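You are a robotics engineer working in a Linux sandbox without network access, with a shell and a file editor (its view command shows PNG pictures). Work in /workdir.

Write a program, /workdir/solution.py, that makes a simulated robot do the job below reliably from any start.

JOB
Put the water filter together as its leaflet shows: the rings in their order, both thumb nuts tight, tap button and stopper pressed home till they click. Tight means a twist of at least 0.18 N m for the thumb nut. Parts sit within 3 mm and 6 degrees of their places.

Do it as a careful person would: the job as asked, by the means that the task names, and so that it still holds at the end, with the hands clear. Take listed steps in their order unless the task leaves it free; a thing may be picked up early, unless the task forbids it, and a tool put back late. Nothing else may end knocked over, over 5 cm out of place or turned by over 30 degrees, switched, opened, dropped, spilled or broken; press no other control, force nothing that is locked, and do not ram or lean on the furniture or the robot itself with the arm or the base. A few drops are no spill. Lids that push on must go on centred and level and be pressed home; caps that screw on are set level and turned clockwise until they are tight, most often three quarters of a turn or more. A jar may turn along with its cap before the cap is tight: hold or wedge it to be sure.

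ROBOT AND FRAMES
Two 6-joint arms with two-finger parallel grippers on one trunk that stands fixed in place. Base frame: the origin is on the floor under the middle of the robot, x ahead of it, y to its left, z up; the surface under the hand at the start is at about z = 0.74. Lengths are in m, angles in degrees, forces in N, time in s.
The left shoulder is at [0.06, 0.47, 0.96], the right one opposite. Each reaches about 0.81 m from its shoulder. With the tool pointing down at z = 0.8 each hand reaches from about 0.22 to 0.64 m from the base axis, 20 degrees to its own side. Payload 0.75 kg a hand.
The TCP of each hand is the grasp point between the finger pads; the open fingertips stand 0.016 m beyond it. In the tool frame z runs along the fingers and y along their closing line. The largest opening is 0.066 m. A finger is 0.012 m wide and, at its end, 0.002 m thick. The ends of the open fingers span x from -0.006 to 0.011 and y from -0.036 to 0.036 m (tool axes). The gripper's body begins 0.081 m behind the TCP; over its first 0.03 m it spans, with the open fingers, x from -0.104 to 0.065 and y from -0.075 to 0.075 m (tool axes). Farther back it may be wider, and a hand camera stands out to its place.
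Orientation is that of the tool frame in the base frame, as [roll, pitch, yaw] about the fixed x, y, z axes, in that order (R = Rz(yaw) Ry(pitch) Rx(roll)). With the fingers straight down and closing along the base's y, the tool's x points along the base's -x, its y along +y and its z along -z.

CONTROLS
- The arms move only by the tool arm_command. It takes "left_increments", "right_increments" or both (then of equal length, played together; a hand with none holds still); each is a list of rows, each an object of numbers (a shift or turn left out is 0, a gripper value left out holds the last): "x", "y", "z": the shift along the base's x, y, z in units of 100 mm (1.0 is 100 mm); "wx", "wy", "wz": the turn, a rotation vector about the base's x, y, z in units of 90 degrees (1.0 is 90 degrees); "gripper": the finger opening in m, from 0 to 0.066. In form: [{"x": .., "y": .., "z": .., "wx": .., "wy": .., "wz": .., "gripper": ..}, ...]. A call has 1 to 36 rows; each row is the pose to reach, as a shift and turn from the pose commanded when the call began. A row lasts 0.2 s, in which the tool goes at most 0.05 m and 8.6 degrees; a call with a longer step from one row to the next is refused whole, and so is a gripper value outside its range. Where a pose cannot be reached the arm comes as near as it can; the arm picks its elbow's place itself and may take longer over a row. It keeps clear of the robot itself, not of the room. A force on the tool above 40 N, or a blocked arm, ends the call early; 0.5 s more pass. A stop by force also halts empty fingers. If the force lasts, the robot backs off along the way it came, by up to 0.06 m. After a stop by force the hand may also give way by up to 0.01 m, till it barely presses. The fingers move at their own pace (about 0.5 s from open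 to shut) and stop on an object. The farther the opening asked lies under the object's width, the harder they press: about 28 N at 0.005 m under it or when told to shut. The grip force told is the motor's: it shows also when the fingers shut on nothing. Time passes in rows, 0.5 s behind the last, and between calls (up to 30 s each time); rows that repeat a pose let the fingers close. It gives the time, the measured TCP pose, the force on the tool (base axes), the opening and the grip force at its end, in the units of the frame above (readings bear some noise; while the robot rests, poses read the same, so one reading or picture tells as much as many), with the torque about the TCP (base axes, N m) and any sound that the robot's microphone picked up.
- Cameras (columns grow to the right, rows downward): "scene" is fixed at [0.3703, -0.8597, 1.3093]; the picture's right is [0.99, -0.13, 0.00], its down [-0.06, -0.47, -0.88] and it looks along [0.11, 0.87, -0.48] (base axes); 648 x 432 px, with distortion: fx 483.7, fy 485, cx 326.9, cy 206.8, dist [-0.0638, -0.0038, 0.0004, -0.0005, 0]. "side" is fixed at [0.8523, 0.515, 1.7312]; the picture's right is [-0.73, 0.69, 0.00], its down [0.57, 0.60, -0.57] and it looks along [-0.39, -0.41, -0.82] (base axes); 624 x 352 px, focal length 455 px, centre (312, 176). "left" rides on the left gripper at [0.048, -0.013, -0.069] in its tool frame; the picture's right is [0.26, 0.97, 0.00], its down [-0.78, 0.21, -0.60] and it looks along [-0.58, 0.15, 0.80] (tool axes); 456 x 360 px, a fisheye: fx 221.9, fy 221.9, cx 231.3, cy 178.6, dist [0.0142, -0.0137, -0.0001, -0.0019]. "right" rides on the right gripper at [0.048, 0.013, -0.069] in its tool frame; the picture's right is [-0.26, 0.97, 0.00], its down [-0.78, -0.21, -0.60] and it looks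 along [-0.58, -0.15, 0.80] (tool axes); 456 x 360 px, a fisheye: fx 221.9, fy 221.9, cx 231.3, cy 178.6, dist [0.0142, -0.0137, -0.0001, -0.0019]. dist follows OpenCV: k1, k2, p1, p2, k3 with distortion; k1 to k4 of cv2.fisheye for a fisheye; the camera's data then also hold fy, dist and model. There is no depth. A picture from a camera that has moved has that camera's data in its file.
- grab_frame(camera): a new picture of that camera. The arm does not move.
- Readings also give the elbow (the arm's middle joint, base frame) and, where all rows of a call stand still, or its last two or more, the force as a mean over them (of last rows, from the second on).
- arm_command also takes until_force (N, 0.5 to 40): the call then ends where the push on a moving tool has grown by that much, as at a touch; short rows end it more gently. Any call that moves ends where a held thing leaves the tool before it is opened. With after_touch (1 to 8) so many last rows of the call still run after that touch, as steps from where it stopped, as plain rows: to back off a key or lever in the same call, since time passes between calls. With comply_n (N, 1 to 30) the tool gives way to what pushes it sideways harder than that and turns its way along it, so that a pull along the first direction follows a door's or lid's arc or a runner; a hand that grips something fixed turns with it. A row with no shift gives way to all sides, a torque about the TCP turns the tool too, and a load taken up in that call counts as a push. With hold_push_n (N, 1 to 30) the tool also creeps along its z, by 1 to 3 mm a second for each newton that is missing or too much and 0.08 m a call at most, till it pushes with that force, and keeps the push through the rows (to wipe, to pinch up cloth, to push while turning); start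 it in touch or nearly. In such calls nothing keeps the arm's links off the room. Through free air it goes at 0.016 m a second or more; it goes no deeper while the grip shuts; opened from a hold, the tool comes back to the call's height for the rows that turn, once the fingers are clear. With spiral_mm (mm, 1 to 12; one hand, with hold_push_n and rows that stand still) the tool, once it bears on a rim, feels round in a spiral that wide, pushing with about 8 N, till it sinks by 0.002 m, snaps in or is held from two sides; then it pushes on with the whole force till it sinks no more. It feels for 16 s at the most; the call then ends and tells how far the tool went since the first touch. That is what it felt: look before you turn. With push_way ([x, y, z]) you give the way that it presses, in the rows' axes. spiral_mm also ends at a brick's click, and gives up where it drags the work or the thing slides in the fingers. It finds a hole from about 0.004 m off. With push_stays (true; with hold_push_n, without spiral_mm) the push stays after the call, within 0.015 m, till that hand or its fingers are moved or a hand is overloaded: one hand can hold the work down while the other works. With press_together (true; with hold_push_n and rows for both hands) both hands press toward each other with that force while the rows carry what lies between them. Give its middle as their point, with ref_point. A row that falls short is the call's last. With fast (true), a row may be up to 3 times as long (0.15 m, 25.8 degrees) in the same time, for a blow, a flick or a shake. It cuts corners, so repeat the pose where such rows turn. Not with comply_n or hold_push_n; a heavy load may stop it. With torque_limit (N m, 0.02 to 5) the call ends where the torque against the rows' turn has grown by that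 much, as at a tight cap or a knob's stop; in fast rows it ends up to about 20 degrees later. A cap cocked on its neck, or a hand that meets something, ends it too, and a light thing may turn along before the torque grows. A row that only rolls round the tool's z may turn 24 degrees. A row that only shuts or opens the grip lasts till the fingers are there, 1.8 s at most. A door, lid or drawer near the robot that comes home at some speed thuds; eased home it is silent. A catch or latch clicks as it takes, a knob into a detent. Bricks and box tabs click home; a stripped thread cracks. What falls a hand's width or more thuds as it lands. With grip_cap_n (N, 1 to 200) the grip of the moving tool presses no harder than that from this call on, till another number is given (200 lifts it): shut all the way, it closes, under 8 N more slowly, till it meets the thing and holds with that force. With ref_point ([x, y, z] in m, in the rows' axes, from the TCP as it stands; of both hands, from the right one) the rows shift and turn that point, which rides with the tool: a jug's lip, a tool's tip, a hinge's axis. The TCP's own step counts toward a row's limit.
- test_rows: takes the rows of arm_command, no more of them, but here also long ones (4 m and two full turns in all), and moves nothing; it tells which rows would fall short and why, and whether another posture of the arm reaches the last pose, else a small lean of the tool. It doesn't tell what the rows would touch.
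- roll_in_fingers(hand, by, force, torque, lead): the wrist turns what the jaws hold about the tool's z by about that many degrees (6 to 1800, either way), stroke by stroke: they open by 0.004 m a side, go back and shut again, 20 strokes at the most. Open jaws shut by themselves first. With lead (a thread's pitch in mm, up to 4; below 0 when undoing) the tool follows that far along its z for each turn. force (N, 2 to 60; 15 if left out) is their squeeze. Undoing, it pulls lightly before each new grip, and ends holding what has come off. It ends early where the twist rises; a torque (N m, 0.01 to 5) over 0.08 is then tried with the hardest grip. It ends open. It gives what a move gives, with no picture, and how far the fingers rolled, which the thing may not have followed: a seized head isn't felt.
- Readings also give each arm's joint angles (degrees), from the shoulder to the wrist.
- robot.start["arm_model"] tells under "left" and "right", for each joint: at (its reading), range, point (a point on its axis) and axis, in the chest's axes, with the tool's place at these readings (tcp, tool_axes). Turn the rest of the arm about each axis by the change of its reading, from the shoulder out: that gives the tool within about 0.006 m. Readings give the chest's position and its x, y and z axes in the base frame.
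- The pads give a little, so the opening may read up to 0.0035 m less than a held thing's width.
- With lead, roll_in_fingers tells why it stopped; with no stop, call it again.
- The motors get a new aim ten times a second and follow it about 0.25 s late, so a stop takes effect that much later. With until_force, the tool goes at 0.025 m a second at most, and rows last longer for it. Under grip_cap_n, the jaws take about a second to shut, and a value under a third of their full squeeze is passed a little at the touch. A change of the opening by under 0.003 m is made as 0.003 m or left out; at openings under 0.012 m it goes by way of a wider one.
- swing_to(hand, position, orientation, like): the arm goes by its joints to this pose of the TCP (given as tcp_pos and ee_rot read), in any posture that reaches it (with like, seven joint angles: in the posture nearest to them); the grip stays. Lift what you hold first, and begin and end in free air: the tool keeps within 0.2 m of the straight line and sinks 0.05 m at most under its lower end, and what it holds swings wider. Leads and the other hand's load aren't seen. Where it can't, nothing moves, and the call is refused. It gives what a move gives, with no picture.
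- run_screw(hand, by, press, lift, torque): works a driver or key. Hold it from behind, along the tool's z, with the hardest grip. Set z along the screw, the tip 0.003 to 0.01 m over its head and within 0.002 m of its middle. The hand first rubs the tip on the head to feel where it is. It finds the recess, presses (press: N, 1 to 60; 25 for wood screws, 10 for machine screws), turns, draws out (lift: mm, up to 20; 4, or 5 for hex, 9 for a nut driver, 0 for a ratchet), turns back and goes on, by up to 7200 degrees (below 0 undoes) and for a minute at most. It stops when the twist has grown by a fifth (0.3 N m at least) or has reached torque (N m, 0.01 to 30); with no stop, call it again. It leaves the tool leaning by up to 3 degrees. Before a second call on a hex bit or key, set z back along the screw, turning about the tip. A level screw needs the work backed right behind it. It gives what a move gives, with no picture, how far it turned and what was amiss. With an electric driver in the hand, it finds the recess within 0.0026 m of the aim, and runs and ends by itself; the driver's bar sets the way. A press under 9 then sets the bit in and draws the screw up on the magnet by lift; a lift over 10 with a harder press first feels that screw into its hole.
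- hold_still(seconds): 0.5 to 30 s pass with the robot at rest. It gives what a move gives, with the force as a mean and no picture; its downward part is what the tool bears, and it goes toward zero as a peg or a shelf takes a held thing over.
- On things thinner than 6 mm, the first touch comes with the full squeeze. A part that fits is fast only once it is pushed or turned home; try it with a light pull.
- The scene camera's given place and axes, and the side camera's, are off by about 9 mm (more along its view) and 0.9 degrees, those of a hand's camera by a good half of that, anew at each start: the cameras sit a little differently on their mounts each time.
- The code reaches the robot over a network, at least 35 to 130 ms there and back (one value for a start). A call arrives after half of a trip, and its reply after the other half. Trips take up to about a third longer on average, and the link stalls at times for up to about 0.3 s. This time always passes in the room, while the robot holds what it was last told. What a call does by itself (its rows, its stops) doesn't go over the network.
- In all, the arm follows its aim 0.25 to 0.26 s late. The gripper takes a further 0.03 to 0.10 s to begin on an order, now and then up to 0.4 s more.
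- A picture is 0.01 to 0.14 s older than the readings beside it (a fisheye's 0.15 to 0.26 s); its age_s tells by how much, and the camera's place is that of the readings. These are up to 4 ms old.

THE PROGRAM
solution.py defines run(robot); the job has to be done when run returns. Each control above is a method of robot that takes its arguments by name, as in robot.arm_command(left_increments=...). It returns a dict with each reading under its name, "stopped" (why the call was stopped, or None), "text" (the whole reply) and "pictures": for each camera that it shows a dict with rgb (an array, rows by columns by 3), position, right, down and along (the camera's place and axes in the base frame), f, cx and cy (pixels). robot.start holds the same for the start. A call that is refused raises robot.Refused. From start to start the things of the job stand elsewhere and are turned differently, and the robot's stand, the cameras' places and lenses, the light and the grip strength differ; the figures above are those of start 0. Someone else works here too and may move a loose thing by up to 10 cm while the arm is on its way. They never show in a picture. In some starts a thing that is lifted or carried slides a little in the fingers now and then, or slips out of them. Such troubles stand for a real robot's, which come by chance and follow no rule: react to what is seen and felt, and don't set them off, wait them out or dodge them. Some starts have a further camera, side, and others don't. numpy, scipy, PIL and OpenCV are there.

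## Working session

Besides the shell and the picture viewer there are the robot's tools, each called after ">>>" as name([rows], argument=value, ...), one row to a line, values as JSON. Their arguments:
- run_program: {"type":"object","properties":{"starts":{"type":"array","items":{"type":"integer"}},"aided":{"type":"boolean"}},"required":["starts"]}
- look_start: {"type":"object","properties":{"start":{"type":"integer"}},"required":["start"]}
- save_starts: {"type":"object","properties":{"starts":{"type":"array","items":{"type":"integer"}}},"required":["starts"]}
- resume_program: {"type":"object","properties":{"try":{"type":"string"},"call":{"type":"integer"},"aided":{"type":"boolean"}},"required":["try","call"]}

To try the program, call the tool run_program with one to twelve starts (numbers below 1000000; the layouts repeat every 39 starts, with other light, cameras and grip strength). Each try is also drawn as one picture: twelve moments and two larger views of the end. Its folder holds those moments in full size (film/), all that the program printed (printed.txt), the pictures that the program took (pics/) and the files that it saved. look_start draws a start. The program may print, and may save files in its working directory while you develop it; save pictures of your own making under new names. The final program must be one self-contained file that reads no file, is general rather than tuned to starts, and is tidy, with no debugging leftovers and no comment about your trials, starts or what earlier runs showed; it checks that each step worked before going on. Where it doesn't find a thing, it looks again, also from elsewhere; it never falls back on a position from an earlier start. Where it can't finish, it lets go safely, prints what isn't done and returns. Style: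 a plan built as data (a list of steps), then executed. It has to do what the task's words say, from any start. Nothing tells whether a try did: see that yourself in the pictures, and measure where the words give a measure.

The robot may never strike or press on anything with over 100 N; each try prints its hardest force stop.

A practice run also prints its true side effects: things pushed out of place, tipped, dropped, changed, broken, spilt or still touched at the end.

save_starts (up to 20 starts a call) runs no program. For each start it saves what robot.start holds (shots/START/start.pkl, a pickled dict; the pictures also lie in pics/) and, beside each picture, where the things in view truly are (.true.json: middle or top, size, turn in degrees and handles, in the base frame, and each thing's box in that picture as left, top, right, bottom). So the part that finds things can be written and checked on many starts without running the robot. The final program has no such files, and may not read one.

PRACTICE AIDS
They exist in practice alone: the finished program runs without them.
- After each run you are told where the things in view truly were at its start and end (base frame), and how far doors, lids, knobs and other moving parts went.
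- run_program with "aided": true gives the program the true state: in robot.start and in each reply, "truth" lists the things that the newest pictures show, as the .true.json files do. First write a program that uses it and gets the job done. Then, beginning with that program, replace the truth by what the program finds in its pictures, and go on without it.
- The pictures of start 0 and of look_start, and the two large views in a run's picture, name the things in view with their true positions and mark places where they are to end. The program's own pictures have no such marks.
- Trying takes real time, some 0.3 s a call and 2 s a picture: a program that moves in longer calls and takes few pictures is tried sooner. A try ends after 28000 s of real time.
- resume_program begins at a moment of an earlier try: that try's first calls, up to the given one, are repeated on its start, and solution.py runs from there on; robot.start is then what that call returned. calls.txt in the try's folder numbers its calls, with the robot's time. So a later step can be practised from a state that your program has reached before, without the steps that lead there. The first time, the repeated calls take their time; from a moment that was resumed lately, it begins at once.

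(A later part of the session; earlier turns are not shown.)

```bash
cd /workdir; cat src/i_survey.py; cat src/j_plan.py
```

```text
# ---------------------------------------------------------------- finding things

WORK_AREA = np.array([[0.16, -0.68], [0.78, 0.68]])
PART_HEIGHT = 0.759


def on_level(camera, rays, height):
    """Where rays (camera frame) meet a level plane, and how far away."""
    ways = np.einsum("...ij,...j->...i", camera[..., :3, :3], rays)
    distance = (camera[..., 2, 3] - height) / np.maximum(-ways[..., 2], 1e-3)
    return camera[..., :2, 3] + distance[..., None] * ways[..., :2], distance


def colour_spots(view):
    """The colour and the ray of each patch that could be a small part."""
    camera, spots = view.camera(), []
    for number, colour in enumerate(TINTS):
        mask = (view.picture.likeness(colour) > 0.5).astype(np.uint8)
        for contour in cv2.findContours(mask, cv2.RETR_LIST, cv2.CHAIN_APPROX_NONE)[0]:
            if 20 < len(contour) < 200 and cv2.contourArea(contour, True) < -0.055 * len(contour) ** 2:
                rays = view.picture.rays(contour)
                ray = unit(rays.mean(0))
                place, distance = on_level(camera, ray, PART_HEIGHT)
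                if (0.009 < norm(rays - ray, axis=1).mean() * distance < 0.034 and distance < 0.55
                        and np.all((place > WORK_AREA[0]) & (place < WORK_AREA[1]))
                        and view.sees(rays, (), camera).all()):
                    spots.append((number, ray))
    return spots


def calibrate_roughly(views):
    """Finds the joint offsets at which the colour spots of different views fall together on the table."""
    arms = list({id(view.calibration): view.calibration for view in views}.values())
    spots = [(number, colour, ray) for number, view in enumerate(views) for colour, ray in colour_spots(view)]
    number, colour, rays = (np.array(column) for column in zip(*spots))
    owner = np.array([arms.index(views[each].calibration) for each in number])
    angles = np.array([views[each].angles for each in number])
    first, second = np.nonzero((number[:, None] < number) & (colour[:, None] == colour))

    def scatter(offsets, width, pairs):
        places = np.zeros((len(rays), 2))
        for index, (arm, offset) in enumerate(zip(arms, offsets.reshape(-1, 6))):
            own = owner == index
            cameras = arm.tool(angles[own] + offset * arm.spread[:6]) @ arm.mount()
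            places[own] = on_level(cameras, rays[own], PART_HEIGHT)[0]
        gaps = ((places[first[pairs]] - places[second[pairs]]) ** 2).sum(1)
        return 0.25 * offsets @ offsets - np.exp(-0.5 * gaps / width ** 2).sum()

    offsets = np.zeros((len(arms), 6))
    for index in range(len(arms)):
        pairs = (owner[first] == index) & (owner[second] == index)
        trials = np.tile(offsets, (7 ** 3, 1, 1))
        trials[:, index, 3:] = 0.8 * (np.indices((7, 7, 7)).reshape(3, -1).T - 3)
        offsets = min(trials, key=lambda trial: scatter(trial.ravel(), 0.015, pairs))
    for width in (0.012, 0.006):
        offsets = minimize(scatter, offsets.ravel(), (width, slice(None)), tol=0.05).x
    for arm, offset in zip(arms, offsets.reshape(-1, 6)):
        arm.errors[:6] += offset * arm.spread[:6]


class Overhead:
    """Many views laid over each other on level planes, as maps of the work area."""

    CELL = 0.002

    def __init__(self, views, others=()):
        self.views, self.masks = views, []
        self.cells = np.stack(np.meshgrid(*(np.arange(*span, self.CELL) for span in WORK_AREA.T), indexing="ij"), -1)
        for view in views:
            camera, picture = view.camera(), view.picture
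            pixels = np.stack(np.meshgrid(np.arange(1.5, picture.width, 4), np.arange(1.5, picture.height, 4)), -1)
            rays = picture.rays(pixels)
            clear = view.sees(rays * on_level(camera, rays, PART_HEIGHT)[1][:, None].clip(0, 1), others, camera)
            self.masks.append(cv2.erode(clear.reshape(pixels.shape[:2]).astype(np.float32), None))

    def mean(self, height, measure):
        """The mean over the views of measure(picture, pixels) at a height, and how well each cell is seen."""
        points = np.dstack([self.cells, np.full(self.cells.shape[:2], height)]).astype(np.float32)
        total = weights = 0.0
        for view, mask in zip(self.views, self.masks):
            camera = view.camera()
            local = (points - camera[:3, 3].astype(np.float32)) @ camera[:3, :3].astype(np.float32)
            pixels = view.picture.project(local)
            sharpness = (0.33 * max(camera[2, 3] - height, 0) / (local ** 2).sum(-1)) ** 2
            weight = view.picture.sample((pixels - 1.5) / 4, mask) * sharpness.clip(0, 2) * (sharpness > 0.04)
            total, weights = total + weight * measure(view.picture, pixels), weights + weight
        return total / (weights + 0.15), weights

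    def at(self, layer, points):
        return map_coordinates(layer, np.moveaxis((points[..., :2] - WORK_AREA[0]) / self.CELL, -1, 0), order=1)

    def band(self, inner, outer):
        """A ring-shaped filter that sums to 1, and the direction of each of its cells as a complex number."""
        reach = int(outer / self.CELL) + 2
        offsets = self.CELL * np.arange(-reach, reach + 1)
        offsets = offsets[:, None] + 1j * offsets
        ring = (np.minimum(abs(offsets) - inner, outer - abs(offsets)) / self.CELL + 0.5).clip(0, 1)
        return ring / ring.sum(), np.exp(1j * np.angle(offsets))

    def edges(self, height):
        """Strength of the edges, with twice their direction as the phase."""
        def measure(picture, pixels):
            down, right = np.gradient(picture.sample(pixels), axis=(0, 1))
            tensor = ((down + 1j * right) ** 2).mean(-1)
            return tensor / (abs(tensor) + 6.0 ** 2)
        return self.mean(height, measure)[0]

    def circles(self, edges, radius, slack):
        """For each cell, how well the edges follow a circle round it."""
        ring, direction = self.band(radius - slack, radius + slack)
        return fftconvolve(edges, ring / direction ** 2, "same").real

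    def likeness(self, colour, height):
        return self.mean(height, lambda picture, pixels: picture.sample(pixels, picture.likeness(colour)))[0]

    def patches(self, colour, height, radius):
        """For each cell, how much of a colour there is in a disc round it, wide areas of that colour left out."""
        wide = (self.band(-1, 0.036)[0] > 0).astype(np.uint8)
        likeness = cv2.morphologyEx(self.likeness(colour, height), cv2.MORPH_TOPHAT, wide)
        return fftconvolve(likeness, self.band(-1, 0.8 * radius)[0], "same")

    def peaks(self, score, least, apart=0.025):
        """The places of the score's peaks, the highest first."""
        top = (score == cv2.dilate(score, np.ones((2 * int(apart / self.CELL / 1.4) + 1,) * 2))) & (score > least)
        return self.cells[top][np.argsort(-score[top])]


def find_board(overhead):
    """The board's pose: the rectangle of its size that stands out brightest from the table."""
    shade = overhead.mean(BOARD, lambda picture, pixels: np.log(picture.sample(pixels)[..., 1:].sum(-1) + 40))[0]
    slopes = np.dstack(np.gradient(shade)).reshape(-1, 2).clip(-0.1, 0.1)
    fits = []
    for heading in np.radians(np.arange(-20, 20.1, 0.25)):
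        axes = turn(heading * UP)[:, :2].T
        middle, score = np.array([0, 0, (BOARD + TABLE) / 2]), 0.0
        for axis, half in zip(axes, BOARD_SIZE):
            along = overhead.cells.reshape(-1, 2) @ axis[:2] / overhead.CELL + 500
            rise = np.convolve(np.bincount(along.round().astype(int), slopes @ axis[:2], 1000), [1, 2, 1], "same")
            span = round(2 * half / overhead.CELL)
            both = np.sqrt(rise[:-span].clip(0) * -rise[span:].clip(max=0))
            middle, score = middle + axis * ((both.argmax() - 500) * overhead.CELL + half), score + both.max()
        fits.append((score, pose(middle, turn(heading * UP))))
    return max(fits, key=lambda fit: fit[0])[1]


def find_backdrop(room, views):
    """The wide pale areas behind the board, such as the leaflet, as a tree of places."""
    overhead = Overhead(views, [thing for thing in room.things if thing.kind.radius > 0.025])
    pale = overhead.likeness("white", TABLE + 0.004) > 0.3
    pale &= room.beyond_board(np.dstack([overhead.cells, pale]))[..., :2].max(-1) > 0.01
    for thing in room.things:
        pale &= norm(overhead.cells - thing.place[:2], axis=-1) > thing.kind.radius * (1 + 0.5 * (thing.kind is TANK))
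    pale = cv2.morphologyEx(pale.astype(np.uint8), cv2.MORPH_OPEN, np.ones((14, 14))) > 0
    return cKDTree(np.vstack([overhead.cells[pale & (overhead.cells[..., 0] > BACK_OF_TABLE)], WORK_AREA[1]]))


def best_views(views, point, others, count):
    """The views that show a point from nearest by."""
    rated = []
    for view in views:
        local = carry(inverse(view.camera()), point + CORNERS)
        rated.append(view.sees(local, others, view.camera()).mean() ** 2 / norm(local[0]))
    return [views[index] for index in np.argsort(rated)[::-1][:count] if rated[index] > 0]


def find_base(views, overhead):
    """The base by its top rim, set so that its rods fall on dark spots and its tap on the side that shows one."""
    place = overhead.peaks(overhead.circles(overhead.edges(BOARD + 0.135), 0.087, 0.003), 0)[0]
    poses = np.array([spun(heading) for heading in np.radians(np.arange(180))])
    poses = np.vstack([shifted(poses, [*place + 0.001 * (np.array(step) - 8), BOARD]) for step in np.ndindex(17, 17)])
    dark = sum(overhead.mean(BOARD + height, lambda picture, pixels: 255 - picture.sample(pixels)[..., 2])[0]
               for height in (0.15, 0.18, 0.21))
    dark = cv2.morphologyEx(dark, cv2.MORPH_TOPHAT, np.ones((9, 9)))
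    best = poses[overhead.at(dark, carry(poses, RODS.tubes[:, [4, 5, 2]])).prod(1).argmax()]
    bases = [Thing(BASE, best @ spun(heading), STANDING) for heading in (0, math.pi)]
    for base in bases:
        adjust(views, [base], (2, 2))
    return max(bases, key=lambda base: agreement(views, Thing(TAP, base.pose), [base]))


def turned_over(thing):
    return replace(thing, pose=nudged(thing.pose, [0, 0, 0, math.pi, 0, 0]))


def recognise(room, views, kinds, place, thorough=True, guess=None):
    """The part that fits best at a place, lying flat or otherwise, and its score. A guess comes with close views."""
    views = views if guess else best_views(views, np.r_[place[:2], PART_HEIGHT], room.things, 6)
    others = [other for other in room.things if norm(other.place[:2] - place[:2]) < other.kind.extent + 0.15]
    inset = -room.beyond_board(np.r_[place[:2], BOARD])[:2].max()

    def fitted(thing, reaches):
        return refit(views, thing, others, reaches) - room.misfit(thing), thing

    def best(trials):
        rough = sorted((fitted(thing, (10, 6, 3) if guess else (5, 3)) for thing in trials), key=lambda fit: -fit[0])
        return max((fitted(thing, (3, 2, 2)) for _, thing in rough[:4]), key=lambda fit: fit[0])

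    def named(score, thing):
        kind = ring_kind(views, thing, others) if thing.kind in RINGS and score > 0.4 else thing.kind
        return score, replace(thing, kind=kind)

    spread = FLAT if thorough or inset > 0.008 else LOOSE
    flat = best([Thing(kind, lying(kind, place, axis, room.level_at(place)), spread)
                 for kind in kinds for axis in (UP, -UP)[:2 - kind.two_faced]])
    if not thorough or flat[0] > 0.68 and not -0.03 < inset < 0.004 and not guess:
        return named(*flat)
    tipped = [Thing(kind, lying(kind, place, slanted(tilt, heading), room.level_at(place, 0.01)), LOOSE)
              for kind in ([flat[1].kind] if flat[0] > 0.68 else kinds)
              for tilt in (25, 52, 90, 130, 160)[:5 - 2 * kind.two_faced] for heading in HEADINGS[::1 + (tilt > 135)]]
    other = best(tipped + ([replace(guess, spread=LOOSE)] if guess else []))
    other = max(other, fitted(turned_over(other[1]), (5, 3, 2, 2)), key=lambda fit: fit[0])
    margin = 0.03 if 5 < tilt_of(other[1].pose) < 175 else 0.15
    score, thing = other if other[0] > flat[0] + margin else flat
    return named(score, turned_over(thing) if thing.kind.two_faced and thing.axis[2] < 0 else thing)


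def find_large(room, views):
    """Adds the base, the tank and the lid to the room, where they are not known yet."""
    overhead = Overhead(views, [thing for thing in room.things if thing.kind is BASE])
    if room.lacks(BASE):
        room.things.append(find_base(views, overhead))
    for kind, rim in ((TANK, TANK.top), (LID, -0.005)):
        if room.lacks(kind):
            score = overhead.circles(overhead.edges(BOARD - 0.002 + rim - kind.bottom), kind.radius - 0.001, 0.004)
            for place in [place for place in overhead.peaks(score, 0.15) if room.gap_at(place) > 0.03][:1]:
                thing = Thing(kind, lying(kind, place, UP, BOARD - 0.002), LOOSE)
                if refit(views, thing, room.things) > 0.35:
                    room.things.append(thing)


def likely_places(room, views):
    """Places where unknown small parts may lie, the likeliest first, each with the colour seen there."""
    overhead = Overhead(views, [thing for thing in room.things if thing.kind in (BASE, LID)])
    low, high = overhead.edges(BOARD + 0.015), overhead.edges(BOARD + 0.059)
    patches = np.array([overhead.patches(colour, PART_HEIGHT, 0.016) for colour in TINTS])
    coloured = patches.max(0) + 0.7 * (overhead.circles(low, 0.02, 0.002) + overhead.circles(low, 0.0055, 0.0015))
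    white = overhead.patches("white", BOARD + 0.027, 0.026) + maximum_filter(
        overhead.circles(high, 0.0266, 0.002) + overhead.circles(high, 0.004, 0.002), 3)
    return ([(place, TINTS[np.argmax([overhead.at(layer, place[None]) for layer in patches])])
             for place in overhead.peaks(coloured, 0.3)]
            + [(place, "white") for place in overhead.peaks(white, 0.4)])


def find_small(room, views, thorough=True):
    """Adds the small parts that the views show and that are not known yet. Gives the places that stay in doubt."""
    doubtful, doubts = [], Counter()
    for place, colour in likely_places(room, views):
        kinds = [kind for kind in KINDS if kind.colour == colour and room.lacks(kind)]
        if thorough and not kinds and colour != "white":
            kinds = [kind for kind in RINGS if room.lacks(kind)][:1]
        if kinds and place[0] > FRONT_OF_TABLE and room.gap_at(place) > 0.004 and doubts[colour] < 4:
            score, thing = recognise(room, views, kinds, place, thorough)
            if score > (0.5 if thorough else 0.4) and room.lacks(thing.kind):
                room.things.append(thing)
            elif room.beyond_board(thing.place).max() < 0.15:
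                doubtful.append((score, thing))
                doubts[colour] += 1
    return [thing for _, thing in sorted(doubtful, key=lambda fit: -fit[0]) if room.lacks(thing.kind)]


def take_stock(room, views):
    """Calibrates the arms on the views of a survey, and finds the board and the things."""
    calibrations = [arm.calibration for arm in room.arms]
    calibrate_roughly(views)
    for thorough in (False, True):
        room.things, room.board = [], find_board(Overhead(views))
        find_large(room, views)
        doubtful = find_small(room, views, thorough)
        marks = [thing for thing in room.things if thorough or thing.kind not in (BASE, CANDLE)]
        adjust(views, marks, (2, 2, 2) if thorough else (4, 3, 3, 2, 2), room.things, True, calibrations)
    room.backdrop = find_backdrop(room, views)
    return doubtful


def hidden_places(room, views):
    """The places on and round the board that the views show worst."""
    overhead = Overhead(views, room.around())
    seen = overhead.mean(PART_HEIGHT, lambda picture, pixels: 1)[1]
    cells = np.dstack([overhead.cells, seen])
    open_ground = np.all(room.beyond_board(cells)[..., :2] < 0.07, axis=-1) & (cells[..., 0] > FRONT_OF_TABLE)
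    for thing in room.around():
        open_ground &= norm(overhead.cells - thing.place[:2], axis=-1) > thing.kind.radius + 0.012
    return overhead.peaks(fftconvolve(open_ground / (1 + seen), overhead.band(-1, 0.03)[0], "same"), 0.15, 0.12)


# ---------------------------------------------------------------- the plan


@dataclass(frozen=True)
class Step:
    """What to do with a part, and where its middle then lies on its support (mm).

    A fitted part drops so many mm to its place and slides the last of these, starting at most so many degrees askew.
    A pressed part may get so many N."""
    action: str
    kind: Kind
    place: tuple
    drop: float = 0.0
    slide: float = 0.0
    askew: float = 2.5
    force: float = 0.0
    support: Kind = BASE

    @property
    def slot(self):
        return self.kind, self.place[1]

    def __str__(self):
        return f"{self.action} a {self.kind.name}" if self.kind.count > 1 else f"{self.action} the {self.kind.name}"


def on_both_rods(action, kind, height, *details):
    return [Step(action, kind, (0, y, height), *details) for y in (39, -39)]


PLAN = [
    Step("fit", BUTTON, (116.1, 0, 71.5), 46, 12.5),
    Step("press", BUTTON, (116.1, 0, 70), force=16),
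    *on_both_rods("fit", SEAT, 137.9, 119, 86),
    *on_both_rods("fit", MINERAL, 151.4, 110, 77),
    *on_both_rods("fit", CARBON, 169.4, 92, 59),
    *on_both_rods("fit", SAND, 187.4, 74, 41),
    *on_both_rods("fit", CANDLE, 173.4, 95, 54, 0.9),
    *on_both_rods("fit", NUT, 219, 41, 8),
    *on_both_rods("tighten", NUT, 212),
    Step("fit", TANK, (0, 0, 185.9), 110, 9.5),
    Step("fit", LID, (0, 0, 61.6), 42, 9, support=TANK),
    Step("fit", STOPPER, (0, 0, 21), 43, 10, support=LID),
    Step("press", STOPPER, (0, 0, 19), force=40, support=LID),
]
```

```bash
cd /workdir; cat src/e_fitting.py src/d_shapes.py; cat dev.py; cat t13.py; cat exp/log.py
```

```text
# ---------------------------------------------------------------- fitting shapes to pictures

FLAT = np.array([0.02, 0.02, 1e-4, 2e-4, 2e-4, 1e-4])
STANDING = np.array([0.02, 0.02, 1e-4, 1e-4, 1e-4, 0.1])
LOOSE = np.array([0.02, 0.02, 0.02, 0.3, 0.3, 1e-4])
NEARLY = np.array([0.003, 0.003, 0.0015, 0.03, 0.03, 1e-4])
UPRIGHT = np.array([0.003, 0.003, 0.003, 0.01, 0.01, 1e-4])
GRIPPED = np.array([0.004, 1e-4, 0.004, 1e-4, 1e-4, 1e-4])
PIVOTED = np.array([0.004, 1e-4, 0.004, 1e-4, 0.15, 1e-4])
TWISTED = np.array([0.004, 2e-4, 0.004, 0.06, 0.15, 1e-4])


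@dataclass(eq=False)
class Thing:
    """A part, with its pose in the room (in the tool frame while held) and how sure that is, in its own axes."""
    kind: Kind
    pose: np.ndarray
    spread: np.ndarray = field(default_factory=FLAT.copy)
    holder: Calibration = None
    stretch: tuple = (1.0, 1.0, 1.0)
    doubted: bool = False

    @property
    def place(self):
        return self.pose[:3, 3]

    @property
    def axis(self):
        return self.pose[:3, 2]

    def stiffness(self):
        """Inverse covariance of the pose's error. The spread of a held thing is that at the pinch."""
        at = adjoint(pose(-carry(inverse(self.pose), PINCH))) if self.holder else np.eye(6)
        return at.T @ np.diag(self.spread ** -2.0) @ at


@dataclass(eq=False)
class View:
    """A picture, where it was taken from, and the error found in that."""
    picture: Picture
    calibration: Calibration
    angles: np.ndarray
    opening: float
    error: np.ndarray = field(default_factory=lambda: np.zeros(6))
    known: tuple = (None, None)

    def camera(self):
        state = self.error.tobytes() + self.calibration.errors.tobytes()
        if self.known[0] != state:
            self.known = state, nudged(self.calibration.tool(self.angles) @ self.calibration.mount(), self.error)
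        return self.known[1]

    def stiffness(self):
        """Inverse covariance of the camera's error: mostly play in the arm's joints."""
        play = self.calibration.camera_slopes(self.angles)[:, :6] * np.repeat([6e-4, 0.0012], 3)
        return np.linalg.inv(np.diag(np.repeat([2e-4, 5e-4], 3) ** 2) + play @ play.T)

    def locate(self, thing, camera):
        """The thing's pose in the camera's frame."""
        return inverse(thing.holder.mount() if thing.holder else camera) @ thing.pose

    def sees(self, points, others, camera):
        """Which points (camera frame) lie in the picture, clear of the fingers and of other things."""
        seen = self.picture.contains(self.picture.project(points))
        if seen.any():
            mount = self.calibration.mount()
            seen &= ~behind_fingers(mount[:3, 3], carry(mount, points), self.opening)
        ways = points / norm(points, axis=1, keepdims=True)
        for other in others if seen.any() else ():
            if other.holder in (None, self.calibration):
                T = self.locate(other, camera)
                if (norm(T[:3, 3]) ** 2 - (ways @ T[:3, 3]) ** 2).min() < other.kind.extent ** 2:
                    seen &= other.kind.depth(inverse(T)[:3, 3], carry(inverse(T), points)) < 5e-4
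        return seen


@dataclass
class Edges:
    """Points on a thing's edges as one view should show them."""
    pixels: np.ndarray
    normals: np.ndarray
    slopes: np.ndarray
    share: np.ndarray
    outline: np.ndarray


def expected_edges(view, thing, others=()):
    camera, picture = view.camera(), view.picture
    T = view.locate(thing, camera)
    out_of_sight = angle_between(T[:3, 3], UP) > 1.1 + thing.kind.extent / norm(T[:3, 3])
    if out_of_sight or thing.holder not in (None, view.calibration):
        return None
    eye = inverse(T)[:3, 3] / thing.stretch
    T[:3, :3] *= thing.stretch
    rows = thing.kind.edges(eye)
    if len(rows):
        rows = rows[view.sees(carry(T, rows[:, :3]), [other for other in others if other is not thing], camera)]
    if len(rows) < 6:
        return None
    points, outward = rows[:, :3], rows[:, 6:9]
    seen = carry(T, points)
    slopes = picture.slopes(seen) @ T[:3, :3]
    tangents = np.einsum("nij,nj->ni", slopes, rows[:, 3:6])
    stretch = norm(tangents, axis=1) + 1e-9
    normals = tangents[:, ::-1] * [1, -1] / stretch[:, None]
    normals *= np.where(np.einsum("ni,nij,nj->n", normals, slopes, outward) < 0, -1, 1)[:, None]
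    push = np.einsum("ni,nij->nj", normals, slopes)
    outline = thing.kind.depth(eye, points + 3e-4 * outward, 1.0) < 1e-5
    return Edges(picture.project(seen), normals, np.hstack([push, np.cross(points, push)]),
                 (stretch * rows[:, 9] / 4).clip(max=1), outline)


def contrast(change):
    """Strength of a change in colour; hue counts for more than brightness."""
    grey = change.mean(-1)
    return np.sqrt(0.5 * grey ** 2 + 1.5 * ((change - grey[..., None]) ** 2).sum(-1))


def nearest_edges(picture, edges, reach, colour=None):
    """Offset to the likeliest edge across each expected point, and how much it counts."""
    along = np.arange(-reach - 1, reach + 1.01, 0.5)
    line = edges.pixels[:, None] + edges.normals[:, None] * along[:, None]
    sideways = (edges.normals[:, ::-1] * [1, -1])[:, None]
    profile = sum(picture.sample(line + step * sideways) for step in (-1, 0, 1)) / 3
    strength, along = contrast(profile[:, 2:] - profile[:, :-2]), along[1:-1]
    before, peak, after = strength[:, :-2], strength[:, 1:-1], strength[:, 2:]
    merit = np.sqrt(peak) * np.exp(-0.5 * (along[1:-1] / reach) ** 2) * ((peak >= before) & (peak > after))
    if colour not in (None, "white"):
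        inside, outside = (picture.sample(line[:, 2:-2] + step * edges.normals[:, None], picture.likeness(colour))
                           for step in (-2, 2))
        merit *= np.where(edges.outline[:, None], 0.3 + (inside - outside).clip(0), 0.3 + inside)
    best = np.arange(len(merit)), merit.argmax(1)
    before, peak, after = before[best], peak[best], after[best]
    offset = along[1:-1][best[1]] + 0.25 * ((before - after) / (before - 2 * peak + after - 1e-9)).clip(-2, 2)
    return offset, ((peak - 2.5) / 8).clip(0, 1) * (merit[best] > 0) * edges.share


def adjust(views, things, reaches=(5, 3, 2, 2), others=(), cameras=False, calibrations=()):
    """Moves things, and if asked the cameras and calibrations, till the things' edges lie on those in the pictures."""
    free_views = list(views) if cameras else []
    blocks = [*things, *free_views, *calibrations]
    ends = np.cumsum([18 if isinstance(block, Calibration) else 6 for block in blocks])
    slots = {id(block): np.arange(start, end) for block, start, end in zip(blocks, np.r_[0, ends], ends)}
    expected = [thing.pose for thing in things]
    prior = block_diag(*[block.stiffness() for block in [*things, *free_views]],
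                       *[np.diag(arm.spread ** -2.0) for arm in calibrations])
    for reach in reaches:
        pull = prior @ np.concatenate([difference(thing.pose, start) for thing, start in zip(things, expected)]
                                      + [-view.error for view in free_views]
                                      + [arm.expected - arm.errors for arm in calibrations])
        terms = []
        for view in views:
            camera = view.camera()
            moves, index = (np.eye(6), slots[id(view)]) if cameras else (np.zeros((6, 0)), np.arange(0))
            if view.calibration in calibrations:
                moves = np.hstack([moves, view.calibration.camera_slopes(view.angles)])
                index = np.r_[index, slots[id(view.calibration)]]
            for thing in things:
                edges = expected_edges(view, thing, dict.fromkeys([*things, *others]))
                if edges:
                    seen_from = 0 * moves if thing.holder else -adjoint(inverse(view.locate(thing, camera))) @ moves
                    terms.append((np.r_[slots[id(thing)], index], edges.slopes @ np.hstack([np.eye(6), seen_from]),
                                  edges.outline, *nearest_edges(view.picture, edges, reach, thing.kind.colour)))
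        step = np.zeros(ends[-1])
        for scale in (reach, reach / 2, max(reach / 4, 0.6)):
            H, b = prior.copy(), pull.copy()
            for index, J, outline, offset, weight in terms:
                weight = weight / (1 + ((offset - J @ step[index]) / scale) ** 2)
                # An outline may look a little too wide or narrow all round, through blur and glare.
                widen = weight * outline
                weighted = J.T * weight - np.outer(J.T @ widen, widen) / (widen.sum() + 0.25 ** -2)
                H[np.ix_(index, index)] += weighted @ J
                b[index] += weighted @ offset
            step = np.linalg.solve(H, b)
        for thing in things:
            thing.pose = nudged(thing.pose, step[slots[id(thing)]])
        for view in free_views:
            view.error = view.error + step[slots[id(view)]]
        for arm in calibrations:
            arm.errors = arm.errors + step[slots[id(arm)]]


def agreement(views, thing, others=()):
    """The share of a thing's expected edges that the views show."""
    found, total = 0.0, 4.0
    for view in views:
        edges = expected_edges(view, thing, others)
        if edges:
            tolerance = max(1.0, 7e-4 * np.median(norm(edges.slopes[:, :3], axis=1)))
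            offset, weight = nearest_edges(view.picture, edges, round(2 * tolerance), thing.kind.colour)
            found, total = found + weight @ np.exp(-(offset / tolerance) ** 2), total + edges.share.sum()
    return found / total / thing.kind.clearness


def refit(views, thing, others=(), reaches=(8, 5, 3, 2, 2)):
    """Fits a thing from where it is thought to be. Tells how well it then agrees with the views."""
    adjust(views, [thing], reaches, others)
    return agreement(views, thing, others)


def ring_kind(views, ring, others):
    """Tells the rings apart by their faces' colour: dark and dull, more yellow than red, or more red than yellow."""
    spokes = np.array([slanted(90, heading) for heading in np.radians(np.arange(0, 360, 15))])
    normals = np.vstack([0 * spokes + UP, 0 * spokes - UP, spokes])
    points = np.vstack([0.013 * spokes + ring.kind.top * UP, 0.013 * spokes + ring.kind.bottom * UP,
                        ring.kind.radius * spokes])
    colours = [np.zeros((0, 3))]
    for view in views:
        T = view.locate(ring, view.camera())
        seen = (normals @ unit(inverse(T)[:3, 3]) > 0.3) & view.sees(carry(T, points), others, view.camera())
        colours.append(view.picture.sample(view.picture.project(carry(T, points))[None])[0][seen])
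    r, g, b = np.vstack(colours).T
    if len(r) < 12:
        return ring.kind
    redness = np.mean(0.7 * (r - g) - (g - b))
    return CARBON if np.median(2 * r - b) + 2 * abs(redness) < 220 else SAND if redness < -14 else MINERAL


# ---------------------------------------------------------------- shapes

TABLE, BOARD = 0.740, 0.752


class Kind:
    """A sort of part, made of upright tubes: inner and outer radius, bottom, top, x, y (mm).

    The grip is given by its width, its height and its distance from the axis. Clearness is how well its edges show."""

    def __init__(self, name, colour, tubes, grip=(0, 0, 0), glass=(), count=2, two_faced=False, clearness=1.0):
        self.name, self.colour, self.count, self.two_faced, self.clearness = name, colour, count, two_faced, clearness
        self.solids = 1e-3 * np.array([list(tube) + [0] * (6 - len(tube)) for tube in [*tubes, *glass]], float)
        self.tubes = self.solids[:len(tubes)]
        self.width, self.grip_height, self.grip_radius = 1e-3 * np.array(grip)
        self.radius = self.tubes[:, 1].max()
        self.bottom, self.top = self.tubes[:, 2].min(), self.tubes[:, 3].max()
        self.extent = math.hypot(self.radius, max(self.top, -self.bottom))
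        self.rims = self._rims()

    def _rims(self):
        """Points along all circular edges: place, tangent, outward direction, spacing."""
        rows = []
        for inner, outer, low, high, x, y in self.tubes:
            for radius, outward in ((outer, 1), (inner, -1)) if inner else ((outer, 1),):
                count = int(np.clip(radius / 0.0005, 12, 96))
                angle = (np.arange(count) + 0.5) * 2 * math.pi / count
                spoke = np.column_stack([np.cos(angle), np.sin(angle), np.zeros(count)])
                for z, upward in ((low, -1), (high, 1)):
                    rows.append(np.column_stack([radius * spoke + [x, y, z], np.cross(UP, spoke),
                                                 outward * spoke + upward * UP,
                                                 np.full(count, radius * 2 * math.pi / count)]))
        rows = np.vstack(rows)
        beside = 2e-4 * rows[:, 6:9] * [1, 1, -1]
        return rows[np.min([self.distance(rows[:, :3] + side * beside, self.tubes) for side in (1, -1)], axis=0) > 0]

    def edges(self, eye):
        """The rims and the side outlines that can be seen from the eye, in the same form."""
        rows = [self.rims]
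        for _, outer, low, high, x, y in self.tubes:
            distance, count = math.hypot(eye[0] - x, eye[1] - y), min(int((high - low) / 0.003), 24)
            for side in (-1, 1) if distance > outer and count else ():
                angle = math.atan2(eye[1] - y, eye[0] - x) + side * math.acos(outer / distance)
                c, s, step = math.cos(angle), math.sin(angle), (high - low) / count
                rows.append(np.array([[x + outer * c, y + outer * s, low + (i + 0.5) * step, 0, 0, 1, c, s, 0, step]
                                      for i in range(count)]))
        rows = np.vstack(rows)
        return rows[self.depth(eye, rows[:, :3] + 3e-4 * rows[:, 6:9]) < 1e-5]

    def depth(self, eye, points, beyond=0.0):
        """How far the lines from the eye to the points, and so much beyond, run inside the body."""
        inner, outer, low, high = self.tubes.T[:4]
        way = points - eye
        length = norm(way, axis=1, keepdims=True)
        way = way / length + 1e-12
        first, second = (low - eye[2]) / way[:, 2:], (high - eye[2]) / way[:, 2:]
        enter, leave = np.minimum(first, second).clip(0), np.minimum(np.maximum(first, second), length + beyond)
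        offset = eye[:2] - self.tubes[:, 4:]
        flat = (way[:, :2] ** 2).sum(1, keepdims=True)
        nearest = -(way[:, :2] @ offset.T) / flat
        total = 0.0
        for radius, sign in ((outer, 1), (inner, -1)):
            half = np.sqrt((nearest ** 2 - ((offset ** 2).sum(1) - radius ** 2) / flat).clip(0))
            total = total + sign * (np.minimum(leave, nearest + half) - np.maximum(enter, nearest - half)).clip(0)
        return total.sum(1)

    def distance(self, points, tubes=None):
        """Distance of points from the body; negative inside."""
        inner, outer, low, high, x, y = (self.solids if tubes is None else tubes).T
        radius, z = np.hypot(points[..., :1] - x, points[..., 1:2] - y), points[..., 2:]
        across = np.maximum(radius - outer, np.where(inner > 0, inner - radius, -1))
        along = np.maximum(low - z, z - high)
        return (np.hypot(across.clip(0), along.clip(0)) + np.maximum(across, along).clip(max=0)).min(-1)


RODS = Kind("rods", None, [(0, 3.8, 133.4, 219.2, 0, 39), (0, 3.8, 133.4, 219.2, 0, -39)])
TAP = Kind("tap", None, [(0, 11, 39, 62.4, 116.1), (0, 3.3, 62.4, 75, 116.1)])
BASE = Kind("base", None, [(0, 87.7, 0, 38), (0, 85, 38, 123.4), (0, 88.1, 123.4, 133.4), (76, 78.7, 133.4, 142.8),
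                           *1e3 * RODS.tubes, *1e3 * TAP.tubes], glass=[(0, 13, 22, 60, 100)], count=1)
BUTTON = Kind("tap button", "red", [(3.8, 13.4, -8.5, 3), (0, 13.4, 3, 7), (0, 12.2, 7, 9)], grip=(26, 0, 0), count=1)
SEAT = Kind("rubber seat", "blue", [(5.9, 28, -4.5, 4.5)], grip=(56, 2, 0), two_faced=True)
MINERAL = Kind("mineral ring", "red", [(5.8, 20, -9, 9)], grip=(40, 0, 0), two_faced=True)
CARBON = Kind("carbon ring", "black", [(5.8, 19.9, -9, 9)], grip=(40, 0, 0), two_faced=True)
SAND = Kind("sand ring", "yellow", [(5.7, 20, -9, 9)], grip=(40, 0, 0), two_faced=True)
CANDLE = Kind("ceramic candle", "white", [(22, 26.7, -31.3, 29.1), (4.1, 23.6, 25, 31)],
              grip=(54, 14, 0), clearness=0.65)
NUT = Kind("thumb nut", "blue", [(3.9, 9, -8, -4), (3.9, 14.3, -4, 8)], grip=(29, 1, 0))
TANK = Kind("upper tank", None, [(81.7, 86.4, -52.5, -42), (82, 86.4, 40, 52)], grip=(5, 36, 84),
            glass=[(82, 86, -42, 40)], count=1, two_faced=True)
LID = Kind("tank lid", None, [(0, 79, -17, -8), (0, 88.2, -8, -5), (14.5, 18.5, -5, 17)], grip=(37, 6, 0), count=1)
STOPPER = Kind("filler stopper", "blue", [(0, 12.4, -12.5, -2.6), (0, 19, -2.6, 11), (0, 17.6, 11, 12.5)],
               grip=(38, 6, 0), count=1, clearness=0.9)
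RINGS = (MINERAL, CARBON, SAND)
KINDS = (BASE, BUTTON, SEAT, MINERAL, CARBON, SAND, CANDLE, NUT, TANK, LID, STOPPER)
# The large things, each with the height at which a small part that falls on it comes to lie.
DECKS = {BASE: 0.1334, TANK: TANK.bottom, LID: -0.005}


def lying(kind, place, axis, ground):
    """The pose of a part at a place, with its axis along a direction and its lowest point on the ground."""
    rotation = turn_onto(UP, axis)
    return pose([*place[:2], ground - (kind.rims[:, :3] @ rotation[2]).min()], rotation)


import sys,glob
for _f in sorted(glob.glob('/workdir/src/*.py')): exec(compile(open(_f).read(),_f,'exec'))
from lib_dev import *
np.set_printoptions(precision=2,suppress=True,linewidth=200)
def eul(e): return Rotation.from_euler('xyz',e,degrees=True).as_matrix()
def dots(a,uvs,k=2,col=(0,255,0),r=12):
    for u in uvs: cv2.circle(a,tuple(np.rint(((u+.5)*k-.5)*16).astype(int)),r,col,-1,cv2.LINE_AA,4)
    return a
from scipy.optimize import least_squares
KIND={k.name:k for k in KINDS}; KIND['filter base']=BASE
def true_thing(o):
    k=KIND[o['name']]; c=np.array(o['centre'])
    if k is BASE:
        y=rad(o['yaw']); return Thing(k,pose([c[0]-0.0195*math.sin(y),c[1]+0.0195*math.cos(y),BOARD],turn([0,0,y-math.pi/2])),np.array([1e-3,1e-3,1e-5,1e-5,1e-5,0.01]))
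    if o['tilt']==0:
        z=min((TABLE,BOARD),key=lambda z:abs(z-o['foot_top_z'][0])); c[2]=z-k.bottom if abs(z-o['foot_top_z'][0])<0.002 else c[2]
        return Thing(k,pose(c),np.array([3e-4,3e-4,1e-4,1e-4,1e-4,1e-4]))
def log_views(run,cals=None):
    log=pickle.load(open(run+'/log.pkl','rb')); st=log[0][2]; out=[]; last=st
    cals=cals or {h:Calibration([0.06,0.47 if h=='left' else -0.47,0.96],inverse(pose(st[h+'_tcp_pos'],eul(st[h+'_ee_rot'])))@Picture(st['pictures'][h]).read_pose) for h in HANDS}
    for i,(name,k,r) in enumerate(log):
        if 'left_tcp_pos' in r: last=r
        if name=='grab_frame' and k['camera'] in HANDS:
            h=k['camera']; v=View(Picture(r['pictures'][h]),cals[h],cals[h].read_angles(pose(last[h+'_tcp_pos'],eul(last[h+'_ee_rot']))),last[h+'_opening']); v.i=i; v.h=h; v.truth=r.get('truth'); out.append(v)
    return out,cals,log
def overlay(v,things,k=2,others=(),gam=1):
    a=up((255*(v.picture.rgb/255.)**gam).astype(np.uint8),k)
    for t in things:
        e=expected_edges(v,t,list(things)+list(others))
        if e: dots(a,e.pixels[e.outline],k,r=10+2*k); dots(a,e.pixels[~e.outline],k,(255,0,255),r=10+2*k)
    return a
import time
def survey_views(run):
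    V,cals,log=log_views(run)
    for h,c in cals.items():
        vs=[v for v in V if v.h==h]; M=mount_from_fingers([v.picture for v in vs],c.read_mount,vs[0].opening)
        c.expected[12:]=c.errors[12:]=difference(c.read_mount,M)
    return V,cals,log
def ortho(V,z,f,cell=0.002):
    xs=np.arange(0.78,0.16,-cell); ys=np.arange(0.68,-0.68,-cell); G=np.stack([*np.meshgrid(xs,ys,indexing='ij'),np.full((len(xs),len(ys)),z)],-1); S=0;W=1e-6
    for v in V:
        C=v.camera(); P=carry(inverse(C),G.reshape(-1,3)); d=norm(P,axis=1); ok=d<0.6; ok[ok]=v.sees(P[ok],[],C); w=(ok*((C[2,3]-z)/d**2)**2).reshape(G.shape[:2])[...,None]
        S=S+w*v.picture.sample(v.picture.project(P).reshape(*G.shape[:2],2),f(v.picture)).reshape(*G.shape[:2],-1); W=W+w
    return S/W
def cached(s,run='030'):
    V,cals,log=survey_views(glob.glob(f'runs/{run}_start{s}')[0]); calibrate_roughly(V); return V,cals,log
def heat(m,top): a=(m[::-1,::-1]/top*255).clip(0,255).astype(np.uint8); return np.dstack([a]*3)
def err(t,T):
    c=[np.array(o['centre']) for o in T if o['name']==t.kind.name]
    return min(((t.place-x)*1e3 for x in c),key=norm) if c else np.zeros(3)
def judge(room,V,T):
    tr=lambda t,G=np.eye(4): min([o for o in T if o['name']==t.kind.name],key=lambda o:norm(carry(G,t.place)-o['centre']),default=None)
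    P=[(t.place,tr(t)['centre']) for t in room.things if tr(t) and tr(t)['tilt']==0 and norm(err(t,T))<20 and t.kind is not TANK]; A,B=np.array(P)[:,0],np.array(P)[:,1]
    R=Rotation.align_vectors(B-B.mean(0),A-A.mean(0))[0].as_matrix(); G=pose(B.mean(0)-R@A.mean(0),R); out=[]; worst=0
    for t in room.things:
        o=tr(t,G); a=agreement(best_views(V,t.place,[x for x in room.things if x is not t],6),t,room.things)
        if t.kind is BASE:
            b=[true_thing(o) for o in T if o['name']=='filter base'][0]; d=difference(b.pose,G@t.pose)*np.r_[[1e3]*3,[57.3]*3]; out.insert(0,f'base {d[[0,1,2,5]].round(1)}'+' BAD'*int(abs(d[5])>1.5))
        elif o is None: out.append(f'btn{t.place.round(2)} {tilt_of(t.pose):.0f} a{a:.2f}')
        else:
            e=norm(carry(G,t.place)-o['centre'])*1e3; ti=tilt_of(t.pose); dt=min(abs(ti-o['tilt']),abs(180-ti-o['tilt']) if t.kind.two_faced else 999); worst=max(worst,e)
            if e>2.5 or dt>5 or a<0.55: out.append(f"{t.kind.name[:6]} e{e:.1f} tilt {ti:.0f}/{o['tilt']} a{a:.2f}")
    out+=[f'LACKS {k.name}' for k in KINDS if room.lacks(k)]
    return f'G{np.degrees(turn_vector(R)).round(1)}{((B-A).mean(0)*1e3).round(1)} worst {worst:.1f} | '+' | '.join(out)

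View.tool=lambda v:v.camera()@inverse(v.calibration.mount())
class Run:
    def __init__(s,run):
        s.log=pickle.load(open(run+'/log.pkl','rb')); s.snaps=pickle.load(open(run+'/snaps.pkl','rb')); st=s.log[0][2]
        s.cals={h:Calibration([0.06,0.47 if h=='left' else -0.47,0.96],inverse(pose(st[h+'_tcp_pos'],eul(st[h+'_ee_rot'])))@Picture(st['pictures'][h]).read_pose) for h in HANDS}
        s.set(len(s.log))
    def snap(s,call): return [x for x in s.snaps if x['call']<=call][-1]
    def set(s,call):
        x=s.snap(call)
        for h,e in zip(HANDS,x['errors']): s.cals[h].errors=e.copy(); s.cals[h].expected[12:]=e[12:]
        s.things=[Thing(KIND[k],p.copy(),holder=None if h is None else s.cals[HANDS[h]]) for k,p,h,b in x['things']]; s.built=[t for t,y in zip(s.things,x['things']) if y[3]]; s.board=x['board']; return s.things
    def view(s,i):
        n,k,r=s.log[i]; h=k['camera']; last=[x[2] for x in s.log[:i] if 'left_tcp_pos' in x[2]][-1]; p=dict(r['pictures'][h]); p['rgb']=cv2.imdecode(p['rgb'],1)
        v=View(Picture(p),s.cals[h],s.cals[h].read_angles(pose(last[h+'_tcp_pos'],eul(last[h+'_ee_rot']))),last[h+'_opening']); v.i=i; v.h=h; v.truth=r.get('truth'); return v
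    def grabs(s,a=0,b=10**9): return [i for i,x in enumerate(s.log) if x[0]=='grab_frame' and a<=i<b]
from dev import *
import types
R=Run(sys.argv[1]); S=[s for s in R.snaps if s['name']=='inspect' and s['thing'][0][0]=='ceramic candle']
for s in S:
    R.snaps_=R.snaps; T=R.set(s['call']); room=Room([types.SimpleNamespace(calibration=c) for c in R.cals.values()]); room.board=R.board
    g=Thing(CANDLE,s['thing'][0][1]); room.things=[t for t in T if norm(t.place-g.place)>1e-6]; V=[R.view(i) for i in R.grabs(s['call'])[:2]]
    t0=time.time(); a=recognise(room,V,[CANDLE],g.place,guess=g); o=f"{s['call']} {g.place[:2].round(3)*1e3} {a[0]:.2f} {(a[1].place*1e3).round()} t{tilt_of(a[1].pose):.0f} {time.time()-t0:.0f}s"
    if a[0]<0.5:
        r=[recognise(room,V,[CANDLE],g.place+0.016*slanted(90,h),guess=g) for h in HEADINGS[::2]]; b=max(r,key=lambda x:x[0])
        o+=f" | {[round(float(x[0]),2) for x in r]} {(b[1].place*1e3).round()} t{tilt_of(b[1].pose):.0f}"
    print(o,flush=True)


# ======== development trace
import pickle, time, functools, traceback, sys
np.set_printoptions(suppress=True,linewidth=200)
def say(*a): open('out.txt','a').write('  '*DEPTH[0]+' '.join(str(np.round(x,2)) if isinstance(x,(np.ndarray,float)) else str(x) for x in a)+'\n')
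DEPTH=[0]; SNAPS=[]; G={}
class Logged:
    def __init__(s,r): s.r=r; s.start=r.start; s.Refused=r.Refused; s.log=[('start',{},dict(r.start))]; s.time=0; s.truth=[]; G['robot']=s
    def __getattr__(s,n):
        def f(**k):
            r=getattr(s.r,n)(**k); d=dict(r); d.pop('text',None)
            if d.get('pictures'): d['pictures']={c:{**p,'rgb':cv2.imencode('.png',np.asarray(p['rgb'],np.uint8))[1]} for c,p in d['pictures'].items()}
            s.log.append((n,k,d)); s.time=r.get('time',s.time)
            if n=='grab_frame': s.truth=r.get('truth') or []
            if r.get('heard') or r.get('stopped'): say('!!',len(s.log)-1,r.get('heard'),r.get('stopped'))
            return r
        return f
    def done(s): pickle.dump(s.log,open('log.pkl','wb')); pickle.dump(SNAPS,open('snaps.pkl','wb'))
def brief(x):
    if isinstance(x,Thing): return f"{x.kind.name}{(x.place*1e3).round(1).tolist()}t{tilt_of(x.pose):.0f}"
    if isinstance(x,Arm): return x.name
    if isinstance(x,Move): return f"{x.arm.name} lean{180-tilt_of(x.tool):.0f} c{x.cost:.1f} ->{'FINAL' if x.stop.final else (x.stop.pose[:3,3].round(2).tolist(),round(tilt_of(x.stop.pose)))}"
    if isinstance(x,Step): return f"{x} {x.place[1]}"
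    if isinstance(x,(float,np.floating)): return f"{x:.4g}"
    if isinstance(x,tuple): return ' '.join(map(brief,x))
    if isinstance(x,Kind): return x.name
    return ''
def snap(name,args):
    w=G.get('w')
    if w: SNAPS.append(dict(name=name,call=len(G['robot'].log),args=[brief(a) for a in args],errors=[a.calibration.errors.copy() for a in w.arms],board=w.room.board,backdrop=None,
        things=[(t.kind.name,t.pose.copy(),[a.calibration for a in w.arms].index(t.holder) if t.holder else None,t in w.built.values()) for t in w.room.things],
        thing=[(a.kind.name,a.pose.copy()) for a in args if isinstance(a,Thing)]))
def traced(f,name,head=True,after=None):
    @functools.wraps(f)
    def g(*a,**k):
        snap(name,a); t=time.process_time()
        if head: say(f"{name} [{len(G['robot'].log)} {G['robot'].time:.0f}s]",' '.join(filter(None,map(brief,a))))
        DEPTH[0]+=head
        try: r=f(*a,**k)
        except Exception as e:
            if not getattr(e,'told',0): say('XX',name,type(e).__name__,e); e.told=1
            raise
        finally: DEPTH[0]-=head
        if not head or after: say(f"={name}",brief(r),after(r,*a) if after else '',f'cpu{time.process_time()-t:.0f}' if time.process_time()-t>3 else '')
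        return r
    return g
def true_near(name,p):
    c=[o for o in G['robot'].truth if o['name']==name and 'centre' in o]
    o=min(c,key=lambda o:norm(np.array(o['centre'])-p),default=None)
    return f"true{((np.array(o['centre'])-p)*1e3).round(1).tolist()}t{o['tilt']}" if o else ''
for n in ('survey','search','draw_base','fetch','draw_base_near','fetch_early','fit','press','tighten','recover','pick','set_down','find_base_again','line_up'): setattr(Assembler,n,traced(getattr(Assembler,n),n))
Assembler.inspect=traced(Assembler.inspect,'inspect',False,lambda r,w,t:('from '+brief(t)+' '+true_near(t.kind.name,(r or t).place)))
Assembler.check=traced(Assembler.check,'check',False,lambda r,w,s,p,v:f"{len(v)} miss{((p.place-w.goal(s,[]).pose[:3,3])*1e3).round(1)} a{G['a']:.2f} "+true_near(p.kind.name,p.place))
Assembler.see_in_hand=traced(Assembler.see_in_hand,'see_in_hand',False,lambda r,w,a,v:f"{(a.held.place*1e3).round(1)} ax{np.degrees(np.arcsin(a.held.axis[:2])).round(1)} a{agreement([v],a.held):.2f} op{a.opening*1e3:.1f}")
Assembler.base_stands=traced(Assembler.base_stands,'base_stands',False,lambda r,w,v:f"{r} a{G['a']:.2f}")
Assembler.measure_base=traced(Assembler.measure_base,'measure_base',False,lambda r,w,v,g:f"{r} {(w.base.place[:2]*1e3).round(1)} {deg(math.atan2(w.base.pose[1,0],w.base.pose[0,0])):.1f} a{G['a']:.2f}")
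Arm.close_in=traced(Arm.close_in,'close_in',False,lambda r,a,g,p,*w:f"aside{((carry(a.tool,p)-carry(g,p))[:2]*1e3).round(1)}")
Arm.lower=traced(Arm.lower,'lower',False)
plan_move=traced(plan_move,'plan_move',False); plan_fetch=traced(plan_fetch,'plan_fetch',False); find_blocker=traced(find_blocker,'find_blocker',False)
plan_stroke=traced(plan_stroke,'plan_stroke',False,lambda r,*a:f"{len(r[1])*4}deg lean{180-tilt_of(r[1][0]) if len(r[1]) else 0:.0f}")
_rec=recognise
def recognise(*a,**k):
    r=_rec(*a,**k)
    if k.get('guess'): say('rec',brief(r))
    return r
_agr=agreement
def agreement(*a,**k): G['a']=_agr(*a,**k); return G['a']
_run=run; _init=Assembler.__init__
def _i(s,r): _init(s,r); G['w']=s
Assembler.__init__=_i
def run(robot):
    robot=Logged(robot)
    try: _run(robot)
    except Exception: say(traceback.format_exc()); print('CRASH')
    finally: say('cpu',time.process_time()); robot.done()
def true_of(name,p):
    c=[o for o in G['robot'].truth if o['name']==name and 'centre' in o]
    o=min(c,key=lambda o:norm(np.array(o['centre'])-p),default=None)
    return f"true{o['centre']} yaw{o['yaw']}" if o else ''
def _st(r,w,a,n,c):
    m=[x[2] for x in G['robot'].log[-4:] if x[0]=='arm_command' and 'torque_limit' in x[1]][-1]
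    return f"{r[0]}/{c} {(n.place*1e3).round(1)} a{G['a']:.2f} off{((carry(a.tool,PINCH)-n.place)*1e3).round(1)} M{m[a.name+'_moment'][2]} "+true_of('thumb nut',n.place)
Assembler.stroke=traced(Assembler.stroke,'stroke',False,_st)
```

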